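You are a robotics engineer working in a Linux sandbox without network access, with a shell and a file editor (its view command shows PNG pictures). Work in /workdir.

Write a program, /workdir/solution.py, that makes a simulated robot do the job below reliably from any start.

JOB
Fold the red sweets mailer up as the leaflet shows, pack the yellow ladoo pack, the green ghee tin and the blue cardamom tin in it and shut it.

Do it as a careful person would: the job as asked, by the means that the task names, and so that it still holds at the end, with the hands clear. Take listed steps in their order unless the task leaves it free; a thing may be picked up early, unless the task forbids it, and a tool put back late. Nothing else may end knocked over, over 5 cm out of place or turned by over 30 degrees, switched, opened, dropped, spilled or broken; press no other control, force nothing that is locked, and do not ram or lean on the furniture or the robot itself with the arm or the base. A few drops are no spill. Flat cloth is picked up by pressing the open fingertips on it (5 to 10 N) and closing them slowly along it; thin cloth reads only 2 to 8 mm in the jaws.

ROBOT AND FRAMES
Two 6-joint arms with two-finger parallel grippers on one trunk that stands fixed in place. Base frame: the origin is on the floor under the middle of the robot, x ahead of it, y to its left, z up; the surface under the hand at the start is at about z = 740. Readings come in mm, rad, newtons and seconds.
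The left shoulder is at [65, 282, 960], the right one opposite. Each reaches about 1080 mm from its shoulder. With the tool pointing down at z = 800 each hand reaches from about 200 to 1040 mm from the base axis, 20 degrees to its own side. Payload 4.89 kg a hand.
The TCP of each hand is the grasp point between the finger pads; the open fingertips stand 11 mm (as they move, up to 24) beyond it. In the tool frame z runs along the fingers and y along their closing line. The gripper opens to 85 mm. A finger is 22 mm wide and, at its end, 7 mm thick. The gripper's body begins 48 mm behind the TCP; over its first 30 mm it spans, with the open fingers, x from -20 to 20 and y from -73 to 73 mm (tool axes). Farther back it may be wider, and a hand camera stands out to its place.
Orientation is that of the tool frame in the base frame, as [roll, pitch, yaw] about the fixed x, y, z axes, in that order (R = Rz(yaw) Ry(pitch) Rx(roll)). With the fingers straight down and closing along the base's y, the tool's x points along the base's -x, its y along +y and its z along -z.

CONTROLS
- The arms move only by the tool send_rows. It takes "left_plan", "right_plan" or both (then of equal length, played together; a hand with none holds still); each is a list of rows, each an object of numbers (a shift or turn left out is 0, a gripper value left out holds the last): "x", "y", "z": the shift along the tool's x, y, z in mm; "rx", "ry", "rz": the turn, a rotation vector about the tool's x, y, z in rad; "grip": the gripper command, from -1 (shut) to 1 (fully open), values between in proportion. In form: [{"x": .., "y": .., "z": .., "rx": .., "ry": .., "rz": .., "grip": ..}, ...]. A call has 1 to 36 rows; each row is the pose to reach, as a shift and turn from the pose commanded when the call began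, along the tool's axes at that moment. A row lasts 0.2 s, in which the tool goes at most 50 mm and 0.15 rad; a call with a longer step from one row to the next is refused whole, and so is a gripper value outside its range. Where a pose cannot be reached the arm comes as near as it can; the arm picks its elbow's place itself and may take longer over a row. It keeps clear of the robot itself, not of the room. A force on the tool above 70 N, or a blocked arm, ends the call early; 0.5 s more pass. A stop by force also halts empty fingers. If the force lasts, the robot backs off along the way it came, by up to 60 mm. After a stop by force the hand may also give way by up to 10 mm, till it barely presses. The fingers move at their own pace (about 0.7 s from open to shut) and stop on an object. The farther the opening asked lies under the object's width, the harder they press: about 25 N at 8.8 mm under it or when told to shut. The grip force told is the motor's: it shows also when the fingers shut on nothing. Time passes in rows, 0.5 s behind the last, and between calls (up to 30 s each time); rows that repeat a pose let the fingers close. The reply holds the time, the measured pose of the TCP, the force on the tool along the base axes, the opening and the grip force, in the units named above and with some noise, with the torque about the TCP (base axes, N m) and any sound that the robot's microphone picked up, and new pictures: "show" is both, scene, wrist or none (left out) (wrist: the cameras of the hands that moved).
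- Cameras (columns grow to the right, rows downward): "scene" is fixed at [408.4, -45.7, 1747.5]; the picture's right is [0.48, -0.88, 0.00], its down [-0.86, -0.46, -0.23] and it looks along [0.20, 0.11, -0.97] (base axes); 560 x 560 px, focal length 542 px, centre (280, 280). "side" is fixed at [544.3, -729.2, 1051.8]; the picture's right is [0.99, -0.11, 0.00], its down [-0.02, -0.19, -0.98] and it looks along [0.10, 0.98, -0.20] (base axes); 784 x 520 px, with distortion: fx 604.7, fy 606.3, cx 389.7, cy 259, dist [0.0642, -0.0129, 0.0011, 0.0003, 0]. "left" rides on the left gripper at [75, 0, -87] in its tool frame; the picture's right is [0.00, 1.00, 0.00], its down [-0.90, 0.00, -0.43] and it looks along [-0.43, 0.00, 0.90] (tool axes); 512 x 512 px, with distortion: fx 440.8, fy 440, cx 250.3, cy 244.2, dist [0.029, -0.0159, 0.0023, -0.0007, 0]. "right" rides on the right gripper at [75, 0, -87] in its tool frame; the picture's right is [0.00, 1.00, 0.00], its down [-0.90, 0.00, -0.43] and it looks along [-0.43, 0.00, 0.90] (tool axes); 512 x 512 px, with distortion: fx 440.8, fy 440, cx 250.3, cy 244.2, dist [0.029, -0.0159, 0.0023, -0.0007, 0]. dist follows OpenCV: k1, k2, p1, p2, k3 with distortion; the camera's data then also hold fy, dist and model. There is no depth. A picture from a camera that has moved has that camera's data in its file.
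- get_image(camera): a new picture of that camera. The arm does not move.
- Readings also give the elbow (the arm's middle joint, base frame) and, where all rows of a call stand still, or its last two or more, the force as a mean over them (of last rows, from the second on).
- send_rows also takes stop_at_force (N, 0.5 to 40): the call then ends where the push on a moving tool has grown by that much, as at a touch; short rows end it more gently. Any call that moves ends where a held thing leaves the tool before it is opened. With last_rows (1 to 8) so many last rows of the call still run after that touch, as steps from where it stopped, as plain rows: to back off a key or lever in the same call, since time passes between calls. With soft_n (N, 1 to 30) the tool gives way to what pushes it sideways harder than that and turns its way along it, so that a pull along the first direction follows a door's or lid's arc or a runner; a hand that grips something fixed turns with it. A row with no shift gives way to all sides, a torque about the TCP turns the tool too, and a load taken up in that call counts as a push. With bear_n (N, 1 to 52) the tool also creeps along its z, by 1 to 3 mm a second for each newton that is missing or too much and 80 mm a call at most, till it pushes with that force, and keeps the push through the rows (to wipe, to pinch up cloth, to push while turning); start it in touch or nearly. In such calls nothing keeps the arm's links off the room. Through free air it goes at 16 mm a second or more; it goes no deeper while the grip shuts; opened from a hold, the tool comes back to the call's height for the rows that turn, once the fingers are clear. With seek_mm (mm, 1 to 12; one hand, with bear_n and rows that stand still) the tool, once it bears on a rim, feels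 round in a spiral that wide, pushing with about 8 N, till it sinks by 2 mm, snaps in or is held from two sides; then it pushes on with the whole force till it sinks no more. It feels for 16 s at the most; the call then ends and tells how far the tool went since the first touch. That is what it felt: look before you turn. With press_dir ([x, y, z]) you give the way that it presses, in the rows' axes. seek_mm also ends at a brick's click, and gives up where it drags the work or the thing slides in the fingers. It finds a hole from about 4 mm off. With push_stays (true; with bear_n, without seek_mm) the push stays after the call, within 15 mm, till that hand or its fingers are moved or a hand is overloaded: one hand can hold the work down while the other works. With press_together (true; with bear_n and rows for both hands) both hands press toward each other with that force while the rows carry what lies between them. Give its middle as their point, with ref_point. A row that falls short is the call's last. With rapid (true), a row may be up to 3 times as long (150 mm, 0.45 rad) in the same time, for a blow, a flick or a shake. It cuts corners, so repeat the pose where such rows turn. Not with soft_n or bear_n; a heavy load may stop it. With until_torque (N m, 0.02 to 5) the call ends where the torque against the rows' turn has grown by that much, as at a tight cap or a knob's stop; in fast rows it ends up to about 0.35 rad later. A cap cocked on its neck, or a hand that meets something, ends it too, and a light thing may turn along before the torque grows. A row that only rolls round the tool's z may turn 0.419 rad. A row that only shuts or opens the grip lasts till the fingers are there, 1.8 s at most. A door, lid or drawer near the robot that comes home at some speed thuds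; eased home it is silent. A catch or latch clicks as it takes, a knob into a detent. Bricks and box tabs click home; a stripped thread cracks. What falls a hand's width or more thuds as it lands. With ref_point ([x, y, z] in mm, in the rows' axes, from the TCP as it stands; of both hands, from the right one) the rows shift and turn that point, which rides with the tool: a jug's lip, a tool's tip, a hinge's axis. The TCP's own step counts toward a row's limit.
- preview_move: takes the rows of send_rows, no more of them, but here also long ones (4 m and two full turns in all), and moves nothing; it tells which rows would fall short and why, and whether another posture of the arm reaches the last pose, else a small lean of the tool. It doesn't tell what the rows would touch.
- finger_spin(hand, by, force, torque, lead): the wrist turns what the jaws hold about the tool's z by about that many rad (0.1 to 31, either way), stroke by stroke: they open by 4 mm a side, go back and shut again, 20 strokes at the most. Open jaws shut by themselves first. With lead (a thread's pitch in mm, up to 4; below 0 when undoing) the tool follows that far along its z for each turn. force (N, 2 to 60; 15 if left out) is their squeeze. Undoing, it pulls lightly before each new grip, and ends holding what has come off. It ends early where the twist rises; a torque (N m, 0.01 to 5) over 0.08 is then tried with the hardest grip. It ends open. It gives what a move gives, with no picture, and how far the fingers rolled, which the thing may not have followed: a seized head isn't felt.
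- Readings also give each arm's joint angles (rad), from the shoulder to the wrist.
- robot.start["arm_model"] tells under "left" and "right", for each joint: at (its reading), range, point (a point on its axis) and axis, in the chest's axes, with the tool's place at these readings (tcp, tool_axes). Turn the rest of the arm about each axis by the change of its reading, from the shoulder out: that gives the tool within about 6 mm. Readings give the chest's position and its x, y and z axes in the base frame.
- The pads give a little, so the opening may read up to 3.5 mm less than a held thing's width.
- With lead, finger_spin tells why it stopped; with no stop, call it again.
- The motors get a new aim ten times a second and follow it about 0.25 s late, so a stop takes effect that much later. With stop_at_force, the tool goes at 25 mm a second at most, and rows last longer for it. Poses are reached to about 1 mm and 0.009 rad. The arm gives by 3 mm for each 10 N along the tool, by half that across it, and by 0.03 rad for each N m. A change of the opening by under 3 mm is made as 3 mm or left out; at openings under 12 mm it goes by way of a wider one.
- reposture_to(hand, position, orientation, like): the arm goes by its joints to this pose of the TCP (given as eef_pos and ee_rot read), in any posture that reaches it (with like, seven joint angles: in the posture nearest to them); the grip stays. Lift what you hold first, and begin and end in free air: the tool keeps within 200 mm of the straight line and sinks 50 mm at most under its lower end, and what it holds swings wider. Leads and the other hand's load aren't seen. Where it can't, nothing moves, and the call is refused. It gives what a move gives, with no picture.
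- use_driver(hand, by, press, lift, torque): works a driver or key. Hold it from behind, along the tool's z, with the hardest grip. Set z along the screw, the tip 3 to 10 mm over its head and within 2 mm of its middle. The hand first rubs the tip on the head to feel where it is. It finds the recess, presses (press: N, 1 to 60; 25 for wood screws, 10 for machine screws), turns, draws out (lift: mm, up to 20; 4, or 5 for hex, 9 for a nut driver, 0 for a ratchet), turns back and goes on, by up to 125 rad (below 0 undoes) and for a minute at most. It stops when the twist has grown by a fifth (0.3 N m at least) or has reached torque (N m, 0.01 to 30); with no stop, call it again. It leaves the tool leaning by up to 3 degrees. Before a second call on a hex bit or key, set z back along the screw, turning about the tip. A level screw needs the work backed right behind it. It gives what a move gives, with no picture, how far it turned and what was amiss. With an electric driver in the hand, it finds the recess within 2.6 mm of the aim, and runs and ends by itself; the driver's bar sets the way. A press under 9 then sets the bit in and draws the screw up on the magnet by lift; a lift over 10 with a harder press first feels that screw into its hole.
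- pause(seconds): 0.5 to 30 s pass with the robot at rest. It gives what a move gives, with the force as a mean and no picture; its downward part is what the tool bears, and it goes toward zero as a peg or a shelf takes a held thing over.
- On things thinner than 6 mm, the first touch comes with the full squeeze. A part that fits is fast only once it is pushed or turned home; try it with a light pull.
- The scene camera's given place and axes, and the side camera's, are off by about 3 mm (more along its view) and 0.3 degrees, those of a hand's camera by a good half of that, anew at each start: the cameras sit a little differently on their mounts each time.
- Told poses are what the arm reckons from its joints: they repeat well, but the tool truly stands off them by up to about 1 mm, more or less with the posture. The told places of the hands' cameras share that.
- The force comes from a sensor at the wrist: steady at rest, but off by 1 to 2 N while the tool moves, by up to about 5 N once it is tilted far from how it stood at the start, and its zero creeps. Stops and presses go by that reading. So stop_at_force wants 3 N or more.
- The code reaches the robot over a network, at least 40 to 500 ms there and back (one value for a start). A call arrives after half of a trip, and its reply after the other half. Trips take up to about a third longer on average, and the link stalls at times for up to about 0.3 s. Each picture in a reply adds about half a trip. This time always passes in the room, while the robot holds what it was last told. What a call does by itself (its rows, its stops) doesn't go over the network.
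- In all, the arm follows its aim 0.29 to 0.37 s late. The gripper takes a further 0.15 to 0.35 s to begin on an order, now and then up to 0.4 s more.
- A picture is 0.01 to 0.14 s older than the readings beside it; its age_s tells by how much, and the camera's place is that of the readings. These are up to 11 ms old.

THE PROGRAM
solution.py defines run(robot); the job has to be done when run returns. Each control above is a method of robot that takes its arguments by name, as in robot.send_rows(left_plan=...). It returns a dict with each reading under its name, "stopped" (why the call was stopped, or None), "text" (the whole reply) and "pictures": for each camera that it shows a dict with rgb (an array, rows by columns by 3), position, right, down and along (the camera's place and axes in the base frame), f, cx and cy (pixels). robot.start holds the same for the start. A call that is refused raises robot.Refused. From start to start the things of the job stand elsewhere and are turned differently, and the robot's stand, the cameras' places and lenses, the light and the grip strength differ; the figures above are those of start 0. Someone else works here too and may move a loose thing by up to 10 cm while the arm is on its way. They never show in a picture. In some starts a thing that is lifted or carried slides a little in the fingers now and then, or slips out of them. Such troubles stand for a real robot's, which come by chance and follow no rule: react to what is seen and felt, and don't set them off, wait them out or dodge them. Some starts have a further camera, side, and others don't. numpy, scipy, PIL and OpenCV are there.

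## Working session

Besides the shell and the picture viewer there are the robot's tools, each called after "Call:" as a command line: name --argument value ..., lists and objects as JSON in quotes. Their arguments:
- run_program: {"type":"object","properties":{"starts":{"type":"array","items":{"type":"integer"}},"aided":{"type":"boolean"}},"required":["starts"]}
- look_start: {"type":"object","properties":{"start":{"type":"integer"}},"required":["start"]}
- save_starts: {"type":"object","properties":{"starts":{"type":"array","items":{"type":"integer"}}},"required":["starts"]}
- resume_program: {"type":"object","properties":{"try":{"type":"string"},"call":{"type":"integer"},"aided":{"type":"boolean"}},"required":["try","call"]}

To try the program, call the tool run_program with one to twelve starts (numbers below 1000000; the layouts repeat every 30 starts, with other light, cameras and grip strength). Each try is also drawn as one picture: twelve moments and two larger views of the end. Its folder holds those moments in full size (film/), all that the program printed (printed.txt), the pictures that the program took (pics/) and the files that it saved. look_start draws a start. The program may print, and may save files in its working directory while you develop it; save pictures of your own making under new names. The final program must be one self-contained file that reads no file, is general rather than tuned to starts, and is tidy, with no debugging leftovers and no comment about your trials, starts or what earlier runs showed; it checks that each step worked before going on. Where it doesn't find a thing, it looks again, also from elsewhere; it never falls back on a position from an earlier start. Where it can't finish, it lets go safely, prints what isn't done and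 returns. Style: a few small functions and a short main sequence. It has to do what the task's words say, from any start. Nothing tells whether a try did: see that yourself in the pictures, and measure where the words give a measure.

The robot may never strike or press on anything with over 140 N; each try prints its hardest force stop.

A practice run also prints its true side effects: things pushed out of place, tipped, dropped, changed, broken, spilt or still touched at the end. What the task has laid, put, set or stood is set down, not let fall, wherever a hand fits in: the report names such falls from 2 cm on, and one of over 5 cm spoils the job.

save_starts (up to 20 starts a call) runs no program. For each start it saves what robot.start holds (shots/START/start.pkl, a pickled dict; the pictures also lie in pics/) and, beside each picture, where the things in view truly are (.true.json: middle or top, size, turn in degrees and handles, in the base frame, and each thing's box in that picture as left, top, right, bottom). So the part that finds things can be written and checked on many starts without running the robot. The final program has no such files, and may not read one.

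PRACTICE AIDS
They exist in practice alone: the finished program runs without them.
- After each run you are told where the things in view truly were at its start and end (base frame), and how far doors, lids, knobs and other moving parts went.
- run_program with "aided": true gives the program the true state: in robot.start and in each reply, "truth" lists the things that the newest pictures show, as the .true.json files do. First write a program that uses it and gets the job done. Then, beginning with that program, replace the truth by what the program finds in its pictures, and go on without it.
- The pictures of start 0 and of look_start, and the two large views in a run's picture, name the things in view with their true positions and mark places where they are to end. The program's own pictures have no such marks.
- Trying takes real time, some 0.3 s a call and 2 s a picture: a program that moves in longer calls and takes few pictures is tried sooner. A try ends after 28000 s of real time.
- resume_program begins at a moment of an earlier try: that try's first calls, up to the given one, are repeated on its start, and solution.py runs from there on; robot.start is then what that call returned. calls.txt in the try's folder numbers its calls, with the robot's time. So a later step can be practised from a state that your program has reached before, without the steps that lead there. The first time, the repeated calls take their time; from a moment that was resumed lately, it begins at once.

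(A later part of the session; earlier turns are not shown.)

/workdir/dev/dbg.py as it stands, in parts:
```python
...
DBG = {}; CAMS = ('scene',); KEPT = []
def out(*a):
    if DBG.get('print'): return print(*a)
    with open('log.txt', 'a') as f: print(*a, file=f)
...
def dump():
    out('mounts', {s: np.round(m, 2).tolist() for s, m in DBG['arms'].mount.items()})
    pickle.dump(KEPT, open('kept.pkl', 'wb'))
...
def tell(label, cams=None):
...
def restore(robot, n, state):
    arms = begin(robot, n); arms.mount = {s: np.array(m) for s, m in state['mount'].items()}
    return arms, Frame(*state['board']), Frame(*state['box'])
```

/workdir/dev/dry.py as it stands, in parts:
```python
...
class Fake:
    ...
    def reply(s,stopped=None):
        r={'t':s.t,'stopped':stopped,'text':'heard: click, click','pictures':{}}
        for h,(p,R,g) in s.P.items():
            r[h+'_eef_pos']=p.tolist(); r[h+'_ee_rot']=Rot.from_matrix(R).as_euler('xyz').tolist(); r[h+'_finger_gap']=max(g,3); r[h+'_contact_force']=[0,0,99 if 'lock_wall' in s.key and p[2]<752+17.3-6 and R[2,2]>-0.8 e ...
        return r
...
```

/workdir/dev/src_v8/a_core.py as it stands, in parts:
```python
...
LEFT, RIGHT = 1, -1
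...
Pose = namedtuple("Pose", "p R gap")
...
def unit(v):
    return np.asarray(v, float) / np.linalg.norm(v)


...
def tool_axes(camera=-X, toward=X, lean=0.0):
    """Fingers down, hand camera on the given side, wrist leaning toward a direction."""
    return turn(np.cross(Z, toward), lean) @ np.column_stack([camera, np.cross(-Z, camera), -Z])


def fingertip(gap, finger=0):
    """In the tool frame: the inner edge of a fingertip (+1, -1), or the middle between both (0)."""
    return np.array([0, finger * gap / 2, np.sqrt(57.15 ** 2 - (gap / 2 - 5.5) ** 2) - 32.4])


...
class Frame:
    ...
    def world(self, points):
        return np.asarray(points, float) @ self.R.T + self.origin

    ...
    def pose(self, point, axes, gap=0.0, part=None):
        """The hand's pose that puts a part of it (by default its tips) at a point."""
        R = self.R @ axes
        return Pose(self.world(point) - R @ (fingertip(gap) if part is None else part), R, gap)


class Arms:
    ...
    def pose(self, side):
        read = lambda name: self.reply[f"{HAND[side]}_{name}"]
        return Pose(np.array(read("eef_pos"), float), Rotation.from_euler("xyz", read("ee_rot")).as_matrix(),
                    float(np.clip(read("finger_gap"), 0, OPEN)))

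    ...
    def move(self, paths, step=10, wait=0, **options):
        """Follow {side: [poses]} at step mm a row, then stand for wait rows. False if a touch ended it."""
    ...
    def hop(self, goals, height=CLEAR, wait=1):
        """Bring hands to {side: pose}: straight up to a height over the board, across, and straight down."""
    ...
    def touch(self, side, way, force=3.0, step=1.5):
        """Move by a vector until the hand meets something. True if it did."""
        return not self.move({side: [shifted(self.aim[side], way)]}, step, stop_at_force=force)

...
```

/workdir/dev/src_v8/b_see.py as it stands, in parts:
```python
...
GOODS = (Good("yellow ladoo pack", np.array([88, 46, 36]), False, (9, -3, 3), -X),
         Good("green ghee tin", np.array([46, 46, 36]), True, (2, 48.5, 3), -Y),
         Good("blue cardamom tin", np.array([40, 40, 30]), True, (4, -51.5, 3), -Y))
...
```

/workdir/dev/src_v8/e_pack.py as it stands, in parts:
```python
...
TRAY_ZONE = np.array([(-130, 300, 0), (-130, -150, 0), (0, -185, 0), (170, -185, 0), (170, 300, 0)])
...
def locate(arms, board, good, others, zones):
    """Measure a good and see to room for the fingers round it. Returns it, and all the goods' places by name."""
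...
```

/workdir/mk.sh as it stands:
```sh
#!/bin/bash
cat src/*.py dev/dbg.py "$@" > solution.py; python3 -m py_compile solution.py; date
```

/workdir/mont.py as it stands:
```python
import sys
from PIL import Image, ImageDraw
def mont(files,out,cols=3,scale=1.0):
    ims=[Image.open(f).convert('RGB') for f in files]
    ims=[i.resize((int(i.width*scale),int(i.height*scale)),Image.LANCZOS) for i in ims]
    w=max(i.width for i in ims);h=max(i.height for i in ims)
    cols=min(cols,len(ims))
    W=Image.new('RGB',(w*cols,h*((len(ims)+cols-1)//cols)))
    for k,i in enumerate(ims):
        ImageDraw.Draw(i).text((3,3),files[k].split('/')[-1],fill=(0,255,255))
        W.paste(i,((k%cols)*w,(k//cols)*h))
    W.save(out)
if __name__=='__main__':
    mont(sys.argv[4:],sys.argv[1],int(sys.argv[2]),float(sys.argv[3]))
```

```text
truly, at the start (base frame, mm): red sweets mailer middle [425.0, 196.0, 753.0], turned -90.0 degrees; yellow ladoo pack middle [633.0, -75.0, 770.0], turned -118.0 degrees; red sweets mailer inside top [429.0, 196.0, 755.0], turned -90.0 degrees; green ghee tin middle [513.0, -193.0, 764.0], turned -117.0 degrees; blue cardamom tin middle [391.0, -162.0, 767.0], turned 63.0 degrees; red sweets mailer left lid wing middle [604.0, 302.0, 753.0], turned to 0.0 degrees (shut 90.0, open 0.0); red sweets mailer tuck flap middle [689.0, 197.0, 753.0], turned to 0.0 degrees (shut 90.0, open 0.0); red sweets mailer left back ear middle [513.0, 312.0, 753.0], turned to 0.0 degrees (shut 90.0, open 0.0); red sweets mailer lid middle [604.0, 196.0, 753.0], turned to 0.0 degrees (shut 90.0, open 0.0); teal t-shirt middle [878.0, 490.0, 775.0], its own corners (two of the hem, then the upper outer ends) [[797.0, 495.0, 742.0], [873.0, 513.0, 741.0], [894.0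, 392.0, 741.0], [817.0, 563.0, 743.0]], the middle of its top edge [970.0, 437.0, 742.0], 17% lying open; red sweets mailer back wall middle [515.0, 196.0, 753.0], turned to -0.0 degrees (shut 90.0, open 0.0); pale packing board middle [534.0, 163.0, 746.0], turned -90.0 degrees; red sweets mailer left wall top middle [424.0, 355.0, 753.0], turned to -0.0 degrees (shut 90.0, open 0.0); red sweets mailer left outer wall middle [424.0, 321.0, 753.0], turned to 0.0 degrees (shut 90.0, open 0.0); red sweets mailer left inner wall middle [424.0, 390.0, 753.0], turned to -0.0 degrees (shut 90.0, open 0.0); red sweets mailer right lid wing middle [605.0, 91.0, 753.0], turned to 0.0 degrees (shut 90.0, open 0.0)
truly, at the end (base frame, mm): red sweets mailer middle [607.0, 144.0, 753.0], turned -89.0 degrees; yellow ladoo pack middle [609.0, 142.0, 773.0], turned -178.0 degrees; red sweets mailer inside top [611.0, 144.0, 755.0], turned -89.0 degrees; green ghee tin middle [597.0, 192.0, 773.0], turned -99.0 degrees; blue cardamom tin middle [601.0, 91.0, 770.0], turned 65.0 degrees; red sweets mailer right wall top middle [609.0, 54.0, 816.0], turned to 92.3 degrees (shut 90.0, open 0.0); red sweets mailer left wall top middle [604.0, 234.0, 817.0], turned to 87.6 degrees (shut 90.0, open 0.0); red sweets mailer right outer wall middle [609.0, 51.0, 785.0], turned to 89.6 degrees (shut 90.0, open 0.0); red sweets mailer right lid wing middle [609.0, 62.0, 791.0], turned to 89.0 degrees (shut 90.0, open 0.0); red sweets mailer left outer wall middle [604.0, 238.0, 785.0], turned to 89.6 degrees (shut 90.0, open 0.0); red sweets mailer right front ear middle [576.0, 53.0, 784.0], turned to 89.5 degrees (shut 90.0, open 0.0); red sweets mailer right inner wall middle [609.0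, 58.0, 785.0], turned to 87.1 degrees (shut 90.0, open 0.0); red sweets mailer right back ear middle [641.0, 55.0, 783.0], turned to 89.5 degrees (shut 90.0, open 0.0); red sweets mailer left lid wing middle [605.0, 226.0, 791.0], turned to 89.0 degrees (shut 90.0, open 0.0); red sweets mailer left inner wall middle [604.0, 230.0, 786.0], turned to 91.7 degrees (shut 90.0, open 0.0); red sweets mailer left front ear middle [571.0, 233.0, 784.0], turned to 89.5 degrees (shut 90.0, open 0.0)
truly, parts that move: red sweets mailer left lid wing turns from 90 (shut) to 0 (open) degrees: 0 at the start, 0 to 96.4 on the way, 89 at the end; red sweets mailer tuck flap turns from 90 (shut) to 0 (open) degrees: 0 at the start, -0.4 to 116.2 on the way, 88.5 at the end; red sweets mailer left back ear turns from 90 (shut) to 0 (open) degrees: 0 at the start, 0 to 171.4 on the way, 89.5 at the end; red sweets mailer lid turns from 90 (shut) to 0 (open) degrees: 0 at the start, -49.7 to 91.1 on the way, 91.1 at the end; red sweets mailer back wall turns from 90 (shut) to 0 (open) degrees: -0 at the start, -0 to 92.3 on the way, 91.2 at the end; red sweets mailer left wall top turns from 90 (shut) to 0 (open) degrees: -0 at the start, -0 to 89.8 on the way, 87.6 at the end; red sweets mailer left outer wall turns from 90 (shut) to 0 (open) degrees: 0 at the start, 0 to 90.5 on the way, 89.6 at the end; red sweets mailer left inner wall turns from 90 (shut) to 0 (open) degrees: -0 at the start, -0 to 124.9 on the way, 91.7 at the end

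start 186: the program ran to its end; ended at 695 s after 328 calls; force stops 0; side effects: none; picture: runs/076_start186/film.png
truly, at the start (base frame, mm): red sweets mailer middle [481.0, 203.0, 753.0], turned -79.0 degrees; yellow ladoo pack middle [660.0, -119.0, 770.0], turned -103.0 degrees; red sweets mailer inside top [485.0, 204.0, 755.0], turned -79.0 degrees; green ghee tin middle [457.0, -211.0, 770.0], turned 139.0 degrees; blue cardamom tin middle [439.0, -107.0, 767.0], turned 79.0 degrees; red sweets mailer left lid wing middle [638.0, 341.0, 753.0], turned to 0.0 degrees (shut 90.0, open 0.0); red sweets mailer tuck flap middle [741.0, 253.0, 753.0], turned to 0.0 degrees (shut 90.0, open 0.0); red sweets mailer lid middle [658.0, 237.0, 753.0], turned to 0.0 degrees (shut 90.0, open 0.0); red sweets mailer left back ear middle [547.0, 334.0, 753.0], turned to 0.0 degrees (shut 90.0, open 0.0); red sweets mailer back wall middle [570.0, 220.0, 753.0], turned to -0.0 degrees (shut 90.0, open 0.0); teal t-shirt middle [928.0, 440.0, 775.0], its own corners (two of the hem, then the upper outer ends) [[847.0, 445.0, 742.0], [923.0, 463.0, 741.0], [944.0, 342.0, 741.0], [867.0, 513.0, 743.0]], the middle of its top edge [1020.0, 387.0, 742.0], 17% lying open; red sweets mailer right lid wing middle [678.0, 134.0, 753.0], turned to 0.0 degrees (shut 90.0, open 0.0); red sweets mailer left outer wall middle [458.0, 326.0, 753.0], turned to 0.0 degrees (shut 90.0, open 0.0); red sweets mailer left wall top middle [451.0, 360.0, 753.0], turned to -0.0 degrees (shut 90.0, open 0.0); red sweets mailer left inner wall middle [444.0, 393.0, 753.0], turned to -0.0 degrees (shut 90.0, open 0.0); red sweets mailer right back ear middle [591.0, 106.0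, 753.0], turned to 0.0 degrees (shut 90.0, open 0.0)
truly, at the end (base frame, mm): red sweets mailer middle [603.0, 143.0, 753.0], turned -89.0 degrees; yellow ladoo pack middle [607.0, 140.0, 773.0], turned -179.0 degrees; red sweets mailer inside top [607.0, 143.0, 755.0], turned -89.0 degrees; green ghee tin middle [595.0, 192.0, 773.0], turned 139.0 degrees; blue cardamom tin middle [596.0, 91.0, 770.0], turned 81.0 degrees; red sweets mailer right wall top middle [604.0, 52.0, 816.0], turned to 93.1 degrees (shut 90.0, open 0.0); red sweets mailer left wall top middle [602.0, 233.0, 817.0], turned to 89.6 degrees (shut 90.0, open 0.0); red sweets mailer right outer wall middle [604.0, 49.0, 785.0], turned to 89.6 degrees (shut 90.0, open 0.0); red sweets mailer left outer wall middle [602.0, 236.0, 785.0], turned to 89.6 degrees (shut 90.0, open 0.0); red sweets mailer right lid wing middle [605.0, 60.0, 791.0], turned to 89.0 degrees (shut 90.0, open 0.0); red sweets mailer right inner wall middle [604.0, 56.0, 785.0], turned to 86.3 degrees (shut 90.0, open 0.0); red sweets mailer right front ear middle [571.0, 52.0, 784.0], turned to 89.5 degrees (shut 90.0, open 0.0); red sweets mailer right back ear middle [636.0, 53.0, 783.0], turned to 89.5 degrees (shut 90.0, open 0.0); red sweets mailer left lid wing middle [603.0, 225.0, 791.0], turned to 89.0 degrees (shut 90.0, open 0.0); red sweets mailer left inner wall middle [602.0, 229.0, 786.0], turned to 89.8 degrees (shut 90.0, open 0.0); red sweets mailer left front ear middle [569.0, 232.0, 784.0], turned to 89.5 degrees (shut 90.0, open 0.0)
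truly, parts that move: red sweets mailer left lid wing turns from 90 (shut) to 0 (open) degrees: 0 at the start, -0.3 to 96.5 on the way, 89 at the end; red sweets mailer tuck flap turns from 90 (shut) to 0 (open) degrees: 0 at the start, -0.2 to 117.7 on the way, 88.5 at the end; red sweets mailer lid turns from 90 (shut) to 0 (open) degrees: 0 at the start, -48.3 to 91.1 on the way, 91.1 at the end; red sweets mailer left back ear turns from 90 (shut) to 0 (open) degrees: 0 at the start, 0 to 170.2 on the way, 89.5 at the end; red sweets mailer back wall turns from 90 (shut) to 0 (open) degrees: -0 at the start, -0 to 92.3 on the way, 91.2 at the end; red sweets mailer right lid wing turns from 90 (shut) to 0 (open) degrees: 0 at the start, -0.3 to 95.5 on the way, 89 at the end; red sweets mailer left outer wall turns from 90 (shut) to 0 (open) degrees: 0 at the start, 0 to 90.5 on the way, 89.6 at the end; red sweets mailer left wall top turns from 90 (shut) to 0 (open) degrees: -0 at the start, -0 to 91.7 on the way, 89.6 at the end

start 197: the program ran to its end; ended at 828 s after 368 calls; force stops 0; side effects: none; picture: runs/076_start197/film.png
truly, at the start (base frame, mm): red sweets mailer middle [461.0, 222.0, 753.0], turned -105.0 degrees; yellow ladoo pack middle [599.0, -122.0, 770.0], turned 20.0 degrees; red sweets mailer inside top [465.0, 221.0, 755.0], turned -105.0 degrees; green ghee tin middle [567.0, -208.0, 764.0], turned 119.0 degrees; blue cardamom tin middle [457.0, -137.0, 767.0], turned 71.0 degrees; red sweets mailer left lid wing middle [662.0, 279.0, 753.0], turned to 0.0 degrees (shut 90.0, open 0.0); red sweets mailer left back ear middle [577.0, 312.0, 753.0], turned to 0.0 degrees (shut 90.0, open 0.0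); red sweets mailer left inner wall middle [510.0, 410.0, 753.0], turned to -0.0 degrees (shut 90.0, open 0.0); red sweets mailer left wall top middle [501.0, 377.0, 753.0], turned to -0.0 degrees (shut 90.0, open 0.0); teal t-shirt middle [878.0, 490.0, 775.0], its own corners (two of the hem, then the upper outer ends) [[797.0, 495.0, 742.0], [873.0, 513.0, 741.0], [894.0, 392.0, 741.0], [817.0, 563.0, 743.0]], the middle of its top edge [970.0, 437.0, 742.0], 17% lying open; red sweets mailer left outer wall middle [493.0, 343.0, 753.0], turned to 0.0 degrees (shut 90.0, open 0.0); red sweets mailer lid middle [635.0, 177.0, 753.0], turned to 0.0 degrees (shut 90.0, open 0.0); red sweets mailer back wall middle [549.0, 199.0, 753.0], turned to -0.0 degrees (shut 90.0, open 0.0); red sweets mailer tuck flap middle [717.0, 155.0, 753.0], turned to 0.0 degrees (shut 90.0, open 0.0); red sweets mailer left front ear middle [404.0, 357.0, 753.0], turned to -0.0 degrees (shut 90.0, open 0.0); red sweets mailer right inner wall middle [412.0, 34.0, 753.0], turned to -0.0 degrees (shut 90.0, open 0.0)
truly, at the end (base frame, mm): red sweets mailer middle [602.0, 144.0, 753.0], turned -89.0 degrees; yellow ladoo pack middle [604.0, 141.0, 773.0], turned 1.0 degrees; red sweets mailer inside top [606.0, 144.0, 755.0], turned -89.0 degrees; green ghee tin middle [592.0, 191.0, 773.0], turned 138.0 degrees; blue cardamom tin middle [595.0, 91.0, 770.0], turned 73.0 degrees; red sweets mailer right wall top middle [603.0, 54.0, 816.0], turned to 92.8 degrees (shut 90.0, open 0.0); red sweets mailer left wall top middle [601.0, 234.0, 817.0], turned to 90.3 degrees (shut 90.0, open 0.0); red sweets mailer right outer wall middle [603.0, 51.0, 785.0], turned to 89.6 degrees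 (shut 90.0, open 0.0); red sweets mailer left outer wall middle [601.0, 238.0, 785.0], turned to 89.6 degrees (shut 90.0, open 0.0); red sweets mailer right lid wing middle [603.0, 62.0, 791.0], turned to 89.0 degrees (shut 90.0, open 0.0); red sweets mailer right inner wall middle [602.0, 58.0, 785.0], turned to 86.6 degrees (shut 90.0, open 0.0); red sweets mailer right front ear middle [569.0, 54.0, 784.0], turned to 89.5 degrees (shut 90.0, open 0.0); red sweets mailer right back ear middle [635.0, 54.0, 783.0], turned to 89.5 degrees (shut 90.0, open 0.0); red sweets mailer left lid wing middle [601.0, 226.0, 791.0], turned to 89.0 degrees (shut 90.0, open 0.0); red sweets mailer left inner wall middle [601.0, 230.0, 785.0], turned to 89.0 degrees (shut 90.0, open 0.0); red sweets mailer left front ear middle [567.0, 234.0, 784.0], turned to 89.5 degrees (shut 90.0, open 0.0)
truly, parts that move: red sweets mailer left lid wing turns from 90 (shut) to 0 (open) degrees: 0 at the start, -0.2 to 96.1 on the way, 89 at the end; red sweets mailer left back ear turns from 90 (shut) to 0 (open) degrees: 0 at the start, 0 to 168.5 on the way, 89.5 at the end; red sweets mailer left inner wall turns from 90 (shut) to 0 (open) degrees: -0 at the start, -0 to 119.3 on the way, 89 at the end; red sweets mailer left wall top turns from 90 (shut) to 0 (open) degrees: -0 at the start, -0 to 92.8 on the way, 90.3 at the end; red sweets mailer left outer wall turns from 90 (shut) to 0 (open) degrees: 0 at the start, 0 to 90.4 on the way, 89.6 at the end; red sweets mailer lid turns from 90 (shut) to 0 (open) degrees: 0 at the start, -48.7 to 91.2 on the way, 91.2 at the end; red sweets mailer back wall turns from 90 (shut) to 0 (open) degrees: -0 at the start, -0 to 92.3 on the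 way, 91.1 at the end; red sweets mailer tuck flap turns from 90 (shut) to 0 (open) degrees: 0 at the start, -0.4 to 115.1 on the way, 88.4 at the end

start 208: the program ran to its end; ended at 775 s after 370 calls; force stops 0; side effects: none; picture: runs/076_start208/film.png
truly, at the start (base frame, mm): red sweets mailer middle [498.0, 226.0, 753.0], turned -90.0 degrees; yellow ladoo pack middle [691.0, -29.0, 770.0], turned 122.0 degrees; red sweets mailer inside top [502.0, 226.0, 755.0], turned -90.0 degrees; green ghee tin middle [523.0, -39.0, 770.0], turned 141.0 degrees; blue cardamom tin middle [573.0, -209.0, 759.0], turned -2.0 degrees; red sweets mailer left back ear middle [588.0, 342.0, 753.0], turned to 0.0 degrees (shut 90.0, open 0.0); red sweets mailer left lid wing middle [679.0, 331.0, 753.0], turned to 0.0 degrees (shut 90.0, open 0.0); red sweets mailer left inner wall middle [499.0, 420.0, 753.0], turned to -0.0 degrees (shut 90.0, open 0.0); red sweets mailer left wall top middle [499.0, 386.0, 753.0], turned to -0.0 degrees (shut 90.0, open 0.0); red sweets mailer left outer wall middle [499.0, 351.0, 753.0], turned to 0.0 degrees (shut 90.0, open 0.0); red sweets mailer right inner wall middle [498.0, 32.0, 753.0], turned to -0.0 degrees (shut 90.0, open 0.0); red sweets mailer lid middle [678.0, 225.0, 753.0], turned to 0.0 degrees (shut 90.0, open 0.0); red sweets mailer back wall middle [589.0, 226.0, 753.0], turned to -0.0 degrees (shut 90.0, open 0.0); red sweets mailer right wall top middle [498.0, 66.0, 753.0], turned to -0.0 degrees (shut 90.0, open 0.0); red sweets mailer left front ear middle [410.0, 342.0, 753.0], turned to -0.0 degrees (shut 90.0, open 0.0); red sweets mailer right back ear middle [587.0, 109.0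, 753.0], turned to 0.0 degrees (shut 90.0, open 0.0)
truly, at the end (base frame, mm): red sweets mailer middle [602.0, 141.0, 753.0], turned -89.0 degrees; yellow ladoo pack middle [607.0, 139.0, 773.0], turned -180.0 degrees; red sweets mailer inside top [606.0, 141.0, 755.0], turned -89.0 degrees; green ghee tin middle [593.0, 190.0, 773.0], turned 141.0 degrees; blue cardamom tin middle [595.0, 91.0, 770.0], turned 172.0 degrees; red sweets mailer right wall top middle [604.0, 51.0, 816.0], turned to 92.4 degrees (shut 90.0, open 0.0); red sweets mailer left wall top middle [601.0, 232.0, 817.0], turned to 89.3 degrees (shut 90.0, open 0.0); red sweets mailer right outer wall middle [604.0, 48.0, 785.0], turned to 89.6 degrees (shut 90.0, open 0.0); red sweets mailer left outer wall middle [601.0, 235.0, 785.0], turned to 89.6 degrees (shut 90.0, open 0.0); red sweets mailer right lid wing middle [604.0, 59.0, 791.0], turned to 89.0 degrees (shut 90.0, open 0.0); red sweets mailer right inner wall middle [604.0, 55.0, 785.0], turned to 87.0 degrees (shut 90.0, open 0.0); red sweets mailer right front ear middle [571.0, 51.0, 784.0], turned to 89.5 degrees (shut 90.0, open 0.0); red sweets mailer left lid wing middle [602.0, 224.0, 791.0], turned to 89.0 degrees (shut 90.0, open 0.0); red sweets mailer left inner wall middle [601.0, 228.0, 786.0], turned to 90.1 degrees (shut 90.0, open 0.0); red sweets mailer right back ear middle [636.0, 52.0, 783.0], turned to 89.5 degrees (shut 90.0, open 0.0); red sweets mailer left front ear middle [568.0, 231.0, 784.0], turned to 89.5 degrees (shut 90.0, open 0.0)
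truly, parts that move: red sweets mailer left back ear turns from 90 (shut) to 0 (open) degrees: 0 at the start, 0 to 171.1 on the way, 89.5 at the end; red sweets mailer left lid wing turns from 90 (shut) to 0 (open) degrees: 0 at the start, -0.2 to 96.2 on the way, 89 at the end; red sweets mailer left inner wall turns from 90 (shut) to 0 (open) degrees: -0 at the start, -0 to 126.2 on the way, 90.1 at the end; red sweets mailer left wall top turns from 90 (shut) to 0 (open) degrees: -0 at the start, -0 to 91.7 on the way, 89.3 at the end; red sweets mailer left outer wall turns from 90 (shut) to 0 (open) degrees: 0 at the start, 0 to 90.5 on the way, 89.6 at the end; red sweets mailer right inner wall turns from 90 (shut) to 0 (open) degrees: -0 at the start, -0 to 110.5 on the way, 87 at the end; red sweets mailer lid turns from 90 (shut) to 0 (open) degrees: 0 at the start, -47.6 to 91.2 on the way, 91.2 at the end; red sweets mailer back wall turns from 90 (shut) to 0 (open) degrees: -0 at the start, -0 to 91.9 on the way, 91.1 at the end

start 219: the program ran to its end; ended at 657 s after 330 calls; force stops 0; side effects: none; picture: runs/076_start219/film.png
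truly, at the start (base frame, mm): red sweets mailer middle [549.0, 118.0, 753.0], turned -90.0 degrees; yellow ladoo pack middle [602.0, -255.0, 770.0], turned -43.0 degrees; red sweets mailer inside top [553.0, 118.0, 755.0], turned -90.0 degrees; green ghee tin middle [470.0, -268.0, 770.0], turned -84.0 degrees; blue cardamom tin middle [515.0, -158.0, 767.0], turned -143.0 degrees; red sweets mailer left outer wall middle [549.0, 243.0, 753.0], turned to 0.0 degrees (shut 90.0, open 0.0); red sweets mailer left front ear middle [460.0, 234.0, 753.0], turned to -0.0 degrees (shut 90.0, open 0.0); red sweets mailer front wall middle [459.0, 118.0, 753.0], turned to 0.0 degrees (shut 90.0, open 0.0); red sweets mailer left wall top middle [549.0, 278.0, 753.0], turned to -0.0 degrees (shut 90.0, open 0.0); red sweets mailer left back ear middle [638.0, 234.0, 753.0], turned to 0.0 degrees (shut 90.0, open 0.0); red sweets mailer back wall middle [640.0, 118.0, 753.0], turned to -0.0 degrees (shut 90.0, open 0.0); red sweets mailer left inner wall middle [549.0, 312.0, 753.0], turned to -0.0 degrees (shut 90.0, open 0.0); pale packing board middle [632.0, 43.0, 746.0], turned -90.0 degrees; red sweets mailer right outer wall middle [549.0, -7.0, 753.0], turned to 0.0 degrees (shut 90.0, open 0.0); red sweets mailer right front ear middle [460.0, 2.0, 753.0], turned to -0.0 degrees (shut 90.0, open 0.0); red sweets mailer left lid wing middle [729.0, 223.0, 753.0], turned to 0.0 degrees (shut 90.0, open 0.0)
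truly, at the end (base frame, mm): red sweets mailer middle [595.0, 122.0, 753.0], turned -83.0 degrees; yellow ladoo pack middle [599.0, 120.0, 773.0], turned 7.0 degrees; red sweets mailer inside top [599.0, 122.0, 755.0], turned -83.0 degrees; green ghee tin middle [581.0, 170.0, 773.0], turned -77.0 degrees; blue cardamom tin middle [595.0, 71.0, 770.0], turned -136.0 degrees; red sweets mailer right wall top middle [607.0, 32.0, 817.0], turned to 90.3 degrees (shut 90.0, open 0.0); red sweets mailer left wall top middle [584.0, 211.0, 817.0], turned to 88.0 degrees (shut 90.0, open 0.0); red sweets mailer right outer wall middle [607.0, 29.0, 785.0], turned to 89.6 degrees (shut 90.0, open 0.0); red sweets mailer right lid wing middle [606.0, 40.0, 791.0], turned to 89.0 degrees (shut 90.0, open 0.0); red sweets mailer left outer wall middle [584.0, 215.0, 785.0], turned to 89.6 degrees (shut 90.0, open 0.0); red sweets mailer right inner wall middle [606.0, 36.0, 785.0], turned to 89.1 degrees (shut 90.0, open 0.0); red sweets mailer right front ear middle [574.0, 28.0, 784.0], turned to 89.5 degrees (shut 90.0, open 0.0); red sweets mailer right back ear middle [638.0, 37.0, 783.0], turned to 89.5 degrees (shut 90.0, open 0.0); red sweets mailer left lid wing middle [586.0, 204.0, 791.0], turned to 89.0 degrees (shut 90.0, open 0.0); red sweets mailer left inner wall middle [585.0, 208.0, 786.0], turned to 91.4 degrees (shut 90.0, open 0.0); red sweets mailer left front ear middle [551.0, 207.0, 784.0], turned to 89.5 degrees (shut 90.0, open 0.0)
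truly, parts that move: red sweets mailer left outer wall turns from 90 (shut) to 0 (open) degrees: 0 at the start, 0 to 90.5 on the way, 89.6 at the end; red sweets mailer left front ear turns from 90 (shut) to 0 (open) degrees: -0 at the start, -6.2 to 172 on the way, 89.5 at the end; red sweets mailer front wall turns from 90 (shut) to 0 (open) degrees: 0 at the start, 0 to 138 on the way, 89.3 at the end; red sweets mailer left wall top turns from 90 (shut) to 0 (open) degrees: -0 at the start, -0 to 89.2 on the way, 88 at the end; red sweets mailer left back ear turns from 90 (shut) to 0 (open) degrees: 0 at the start, 0 to 170.6 on the way, 89.5 at the end; red sweets mailer back wall turns from 90 (shut) to 0 (open) degrees: -0 at the start, -0 to 92.3 on the way, 91.1 at the end; red sweets mailer left inner wall turns from 90 (shut) to 0 (open) degrees: -0 at the start, -0 to 132.2 on the way, 91.4 at the end; red sweets mailer right outer wall turns from 90 (shut) to 0 (open) degrees: 0 at the start, 0 to 90.5 on the way, 89.6 at the end
```

```bash
cd /workdir
ls runs/076_start120 runs/076_start120/film; for s in 120 153 175; do echo == $s; grep -n -i -E "stop|force" runs/076_start$s/calls.txt | grep -v -E "stop_at_force" | head -5 | cut -c1-250; done; tail -75 runs/076_start120/calls.txt | cut -c1-140
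```

```text
runs/076_start120:
calls.txt
film
film.png
pics
printed.txt
solution.py

runs/076_start120/film:
00_0s.png
01_40s.png
02_70s.png
03_108s.png
04_159s.png
05_202s.png
06_281s.png
07_348s.png
08_481s.png
09_667s.png
10_745s.png
11_846s.png
== 120
== 153
== 175
283 655.7 s get_image
284 659.8 s send_rows
285 660.1 s get_image
286 662.4 s send_rows
287 662.8 s get_image
288 667.3 s send_rows
289 667.6 s get_image
290 672.1 s send_rows
291 672.5 s get_image
292 674.8 s send_rows
293 677.5 s send_rows
294 679.8 s send_rows
295 681.7 s send_rows
296 683.0 s send_rows
297 684.6 s send_rows
298 686.5 s send_rows
299 686.9 s get_image
300 693.8 s send_rows
301 694.2 s get_image
302 696.5 s send_rows
303 696.9 s get_image
304 701.4 s send_rows
305 701.8 s get_image
306 706.3 s send_rows
307 706.7 s get_image
308 713.6 s send_rows
309 714.1 s get_image
310 718.5 s send_rows
311 719.0 s get_image
312 723.5 s send_rows
313 723.8 s get_image
314 732.4 s send_rows
315 735.1 s send_rows
316 737.4 s send_rows
317 739.9 s send_rows
318 741.4 s send_rows
319 745.2 s send_rows
320 745.6 s get_image
321 750.1 s send_rows
322 750.5 s get_image
323 755.0 s send_rows
324 755.3 s get_image
325 763.9 s send_rows
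326 766.6 s send_rows
327 769.0 s send_rows
328 771.3 s send_rows
329 772.8 s send_rows
330 776.7 s send_rows
331 777.1 s get_image
332 781.6 s send_rows
333 782.0 s get_image
334 786.5 s send_rows
335 786.9 s get_image
336 795.4 s send_rows
337 798.1 s send_rows
338 800.5 s send_rows
339 802.8 s send_rows
340 804.3 s send_rows
341 808.2 s send_rows
342 808.5 s get_image
343 813.0 s send_rows
344 813.4 s get_image
345 817.9 s send_rows
346 818.3 s get_image
347 826.9 s send_rows
348 829.5 s send_rows
349 831.8 s send_rows
350 834.1 s send_rows
351 835.6 s send_rows
352 837.5 s send_rows
353 838.8 s send_rows
354 840.7 s send_rows
355 842.9 s send_rows
356 844.2 s send_rows
357 846.1 s send_rows
```

```bash
cd /workdir && ls runs/076_start120/pics | grep png | tail -22 | tr '\n' ' '; python3 mont.py v/a.png 6 0.4 $(ls runs/076_start120/pics/*.png | tail -22 | head -18)
```

```text
330_right.png 332_right.png 334_right.png 337_right.png 339_right.png 347_left.png 349_right.png 351_right.png 353_right.png 356_right.png 358_right.png 360_right.png 362_right.png 370_right.png 372_right.png 374_right.png 381_right.png 383_right.png 386_right.png 393_right.png 395_right.png 397_right.png 
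```

View /workdir/v/a.png

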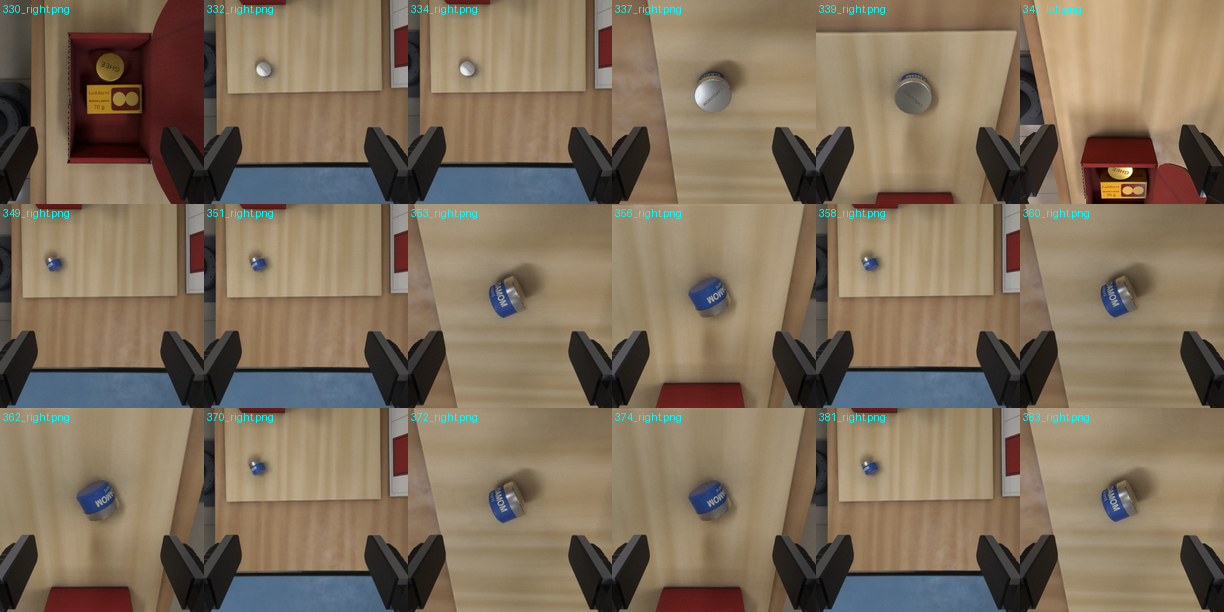

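```bash
cd /workdir && cat > dev/m7.py <<'EOF'


def run(robot):
    arms, board, box = restore(robot, 299, dict(mount={1: [0] * 6, -1: [0] * 6}, board=([684, 145, 752], 1), box=([577, 145, 752], 0)))
    good = GOODS[2]
    try:
        seen, _ = locate(arms, board, good, [], [box.world(TRAY_ZONE)])
        out(seen, DBG['last'].get(good.name))
        up, (_, width, height) = seen.axes[:, 2], seen.size
        tilt, toward = np.degrees(np.arccos(min(up[2], 1))), unit(up * (1, 1, 0) + 1e-6 * Y)
        axes = tool_axes(-toward, toward, min(tilt, 60))
        middle = fingertip(width) - (height / 2 - 17 + 7 * (tilt > 60)) * Z
        above = Pose(seen.middle - axes @ (middle + 40 * Z), axes, width + 16)
        arms.hop({RIGHT: above}, 110)
        out(arms.pose(RIGHT).p, above.p)
        tell('above', ('scene', 'right'))
        out(arms.touch(RIGHT, 40 * axes[:, 2], 5, step=5), arms.pose(RIGHT).p)
        tell('at', ('scene', 'right'))
        arms.move({RIGHT: [arms.aim[RIGHT]._replace(gap=width - 5)]}, wait=3)
        out('gap', arms.pose(RIGHT).gap, arms.reply['right_grasp_force'])
        tell('shut', ('scene', 'right'))
        out(DBG['T'].get(good.name))
    finally:
        dump()
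EOF
./mk.sh dev/m7.py
```

```text
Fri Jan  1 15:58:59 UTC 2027
```

Call:
resume_program --try "076_start120" --call 299 --aided true

```text
start 120: the program ran to its end; ended at 721 s after 15 calls; force stops 1, the hardest at 70 N; side effects: blue cardamom tin was let fall 3 cm into its place; picture: runs/077_start120/film.png
truly, at the start (base frame, mm): red sweets mailer middle [600.0, 219.0, 753.0], turned -89.0 degrees; yellow ladoo pack middle [768.0, -110.0, 770.0], turned 34.0 degrees; red sweets mailer inside top [604.0, 219.0, 755.0], turned -89.0 degrees; green ghee tin middle [697.0, 12.0, 770.0], turned 160.0 degrees; blue cardamom tin middle [580.0, -134.0, 767.0], turned -45.0 degrees; red sweets mailer left back ear middle [687.0, 336.0, 753.0], turned to 0.0 degrees (shut 90.0, open 0.0); red sweets mailer left outer wall middle [597.0, 344.0, 753.0], turned to 0.0 degrees (shut 90.0, open 0.0); red sweets mailer back wall middle [690.0, 220.0, 753.0], turned to -0.0 degrees (shut 90.0, open 0.0); red sweets mailer left wall top middle [597.0, 378.0, 753.0], turned to -0.0 degrees (shut 90.0, open 0.0); red sweets mailer left inner wall middle [596.0, 413.0, 753.0], turned to -0.0 degrees (shut 90.0, open 0.0); red sweets mailer left front ear middle [508.0, 333.0, 753.0], turned to -0.0 degrees (shut 90.0, open 0.0); red sweets mailer left lid wing middle [778.0, 327.0, 753.0], turned to 0.0 degrees (shut 90.0, open 0.0); red sweets mailer front wall middle [509.0, 217.0, 753.0], turned to 0.0 degrees (shut 90.0, open 0.0); red sweets mailer lid middle [779.0, 222.0, 753.0], turned to 0.0 degrees (shut 90.0, open 0.0); pale packing board middle [684.0, 145.0, 746.0], turned -89.0 degrees; red sweets mailer right back ear middle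 [691.0, 104.0, 753.0], turned to 0.0 degrees (shut 90.0, open 0.0)
truly, at the end (base frame, mm): red sweets mailer middle [577.0, 145.0, 753.0], turned -90.0 degrees; yellow ladoo pack middle [587.0, 143.0, 773.0], turned 1.0 degrees; red sweets mailer inside top [581.0, 145.0, 755.0], turned -90.0 degrees; green ghee tin middle [580.0, 194.0, 773.0], turned 161.0 degrees; blue cardamom tin middle [566.0, -106.0, 772.0], turned 19.0 degrees; red sweets mailer left lid wing middle [660.0, 250.0, 870.0], turned to -0.0 degrees (shut 90.0, open 0.0); red sweets mailer right outer wall middle [578.0, 51.0, 785.0], turned to 89.6 degrees (shut 90.0, open 0.0); red sweets mailer right front ear middle [545.0, 55.0, 783.0], turned to 89.8 degrees (shut 90.0, open 0.0); red sweets mailer right wall top middle [578.0, 54.0, 816.0], turned to 91.4 degrees (shut 90.0, open 0.0); red sweets mailer right inner wall middle [578.0, 58.0, 785.0], turned to 87.9 degrees (shut 90.0, open 0.0); red sweets mailer right back ear middle [611.0, 55.0, 784.0], turned to 89.5 degrees (shut 90.0, open 0.0); red sweets mailer left wall top middle [577.0, 235.0, 816.0], turned to 91.5 degrees (shut 90.0, open 0.0); red sweets mailer left outer wall middle [577.0, 238.0, 785.0], turned to 89.6 degrees (shut 90.0, open 0.0); red sweets mailer left inner wall middle [577.0, 231.0, 785.0], turned to 87.8 degrees (shut 90.0, open 0.0); red sweets mailer right lid wing middle [660.0, 40.0, 870.0], turned to 0.0 degrees (shut 90.0, open 0.0); red sweets mailer left front ear middle [545.0, 235.0, 783.0], turned to 89.5 degrees (shut 90.0, open 0.0)
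truly, parts that move: red sweets mailer left back ear turns from 90 (shut) to 0 (open) degrees: 0 at the start, 0 to 170.8 on the way, 89.5 at the end; red sweets mailer left outer wall turns from 90 (shut) to 0 (open) degrees: 0 at the start, 0 to 90.5 on the way, 89.6 at the end; red sweets mailer back wall turns from 90 (shut) to 0 (open) degrees: -0 at the start, -0 to 92.3 on the way, 89.4 at the end; red sweets mailer left wall top turns from 90 (shut) to 0 (open) degrees: -0 at the start, -0 to 93.9 on the way, 91.5 at the end; red sweets mailer left inner wall turns from 90 (shut) to 0 (open) degrees: -0 at the start, -0 to 127 on the way, 87.8 at the end; red sweets mailer left front ear turns from 90 (shut) to 0 (open) degrees: -0 at the start, -5.6 to 172 on the way, 89.5 at the end; red sweets mailer left lid wing turns from 90 (shut) to 0 (open) degrees: 0 at the start, 0 to 0 on the way, -0 at the end; red sweets mailer front wall turns from 90 (shut) to 0 (open) degrees: 0 at the start, 0 to 137.7 on the way, 90.6 at the end
```

```bash
cd /workdir && cat runs/077_start120/log.txt | cut -c1-260; ls runs/077_start120/pics | grep png | tail -9 | tr '\n' ' '; python3 mont.py v/a.png 3 0.7 $(ls runs/077_start120/pics/*_right.png | tail -3)
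```

```text
   good 30.2 [565.1, -107.2, 774.9] 90.0 [40, 40, 30]
Solid(middle=array([ 565.10651814, -107.15984719,  774.85321391]), axes=array([[-4.71516268e-01,  3.03808050e-16, -8.81857363e-01],
       [ 8.81857363e-01,  1.62441732e-16, -4.71516268e-01],
       [ 0.00000000e+00, -1.00000000e+00, -3.44509285e-16]]), size=array([40, 40, 30])) {'name': 'blue cardamom tin', 'centre': [566.0, -106.0, 772.0], 'size': [40.0, 40.0, 30.0], 'yaw': 19.0, 'tilt': 87, 'foot_top_z': [746.0, 797.0]}
[ 520.9 -130.8  803.7] [ 520.90295237 -130.79479885  803.79318723]
[308] above: M[577,145,753] y-90.0 t0  l[10,-2]g[3,49] | L[0,0,1] R[-4,-1,-1]
False [ 551.9 -114.9  784.1]
[311] at: M[577,145,753] y-90.0 t0  l[10,-2]g[3,49] | L[0,0,1] R[-4,-1,-1]
gap 35.1 0.0
[314] shut: M[577,145,753] y-90.0 t0  l[10,-2]g[3,49] | L[0,0,1] R[-4,-1,-1]
{'name': 'blue cardamom tin', 'centre': [566.0, -106.0, 772.0], 'size': [40.0, 40.0, 30.0], 'yaw': 19.0, 'tilt': 87, 'foot_top_z': [746.0, 797.0]}
mounts {1: [0, 0, 0, 0, 0, 0], -1: [0, 0, 0, 0, 0, 0]}
350_right.png 352_right.png 355_right.png 357_scene.png 358_right.png 360_scene.png 361_right.png 363_scene.png 364_right.png 
```

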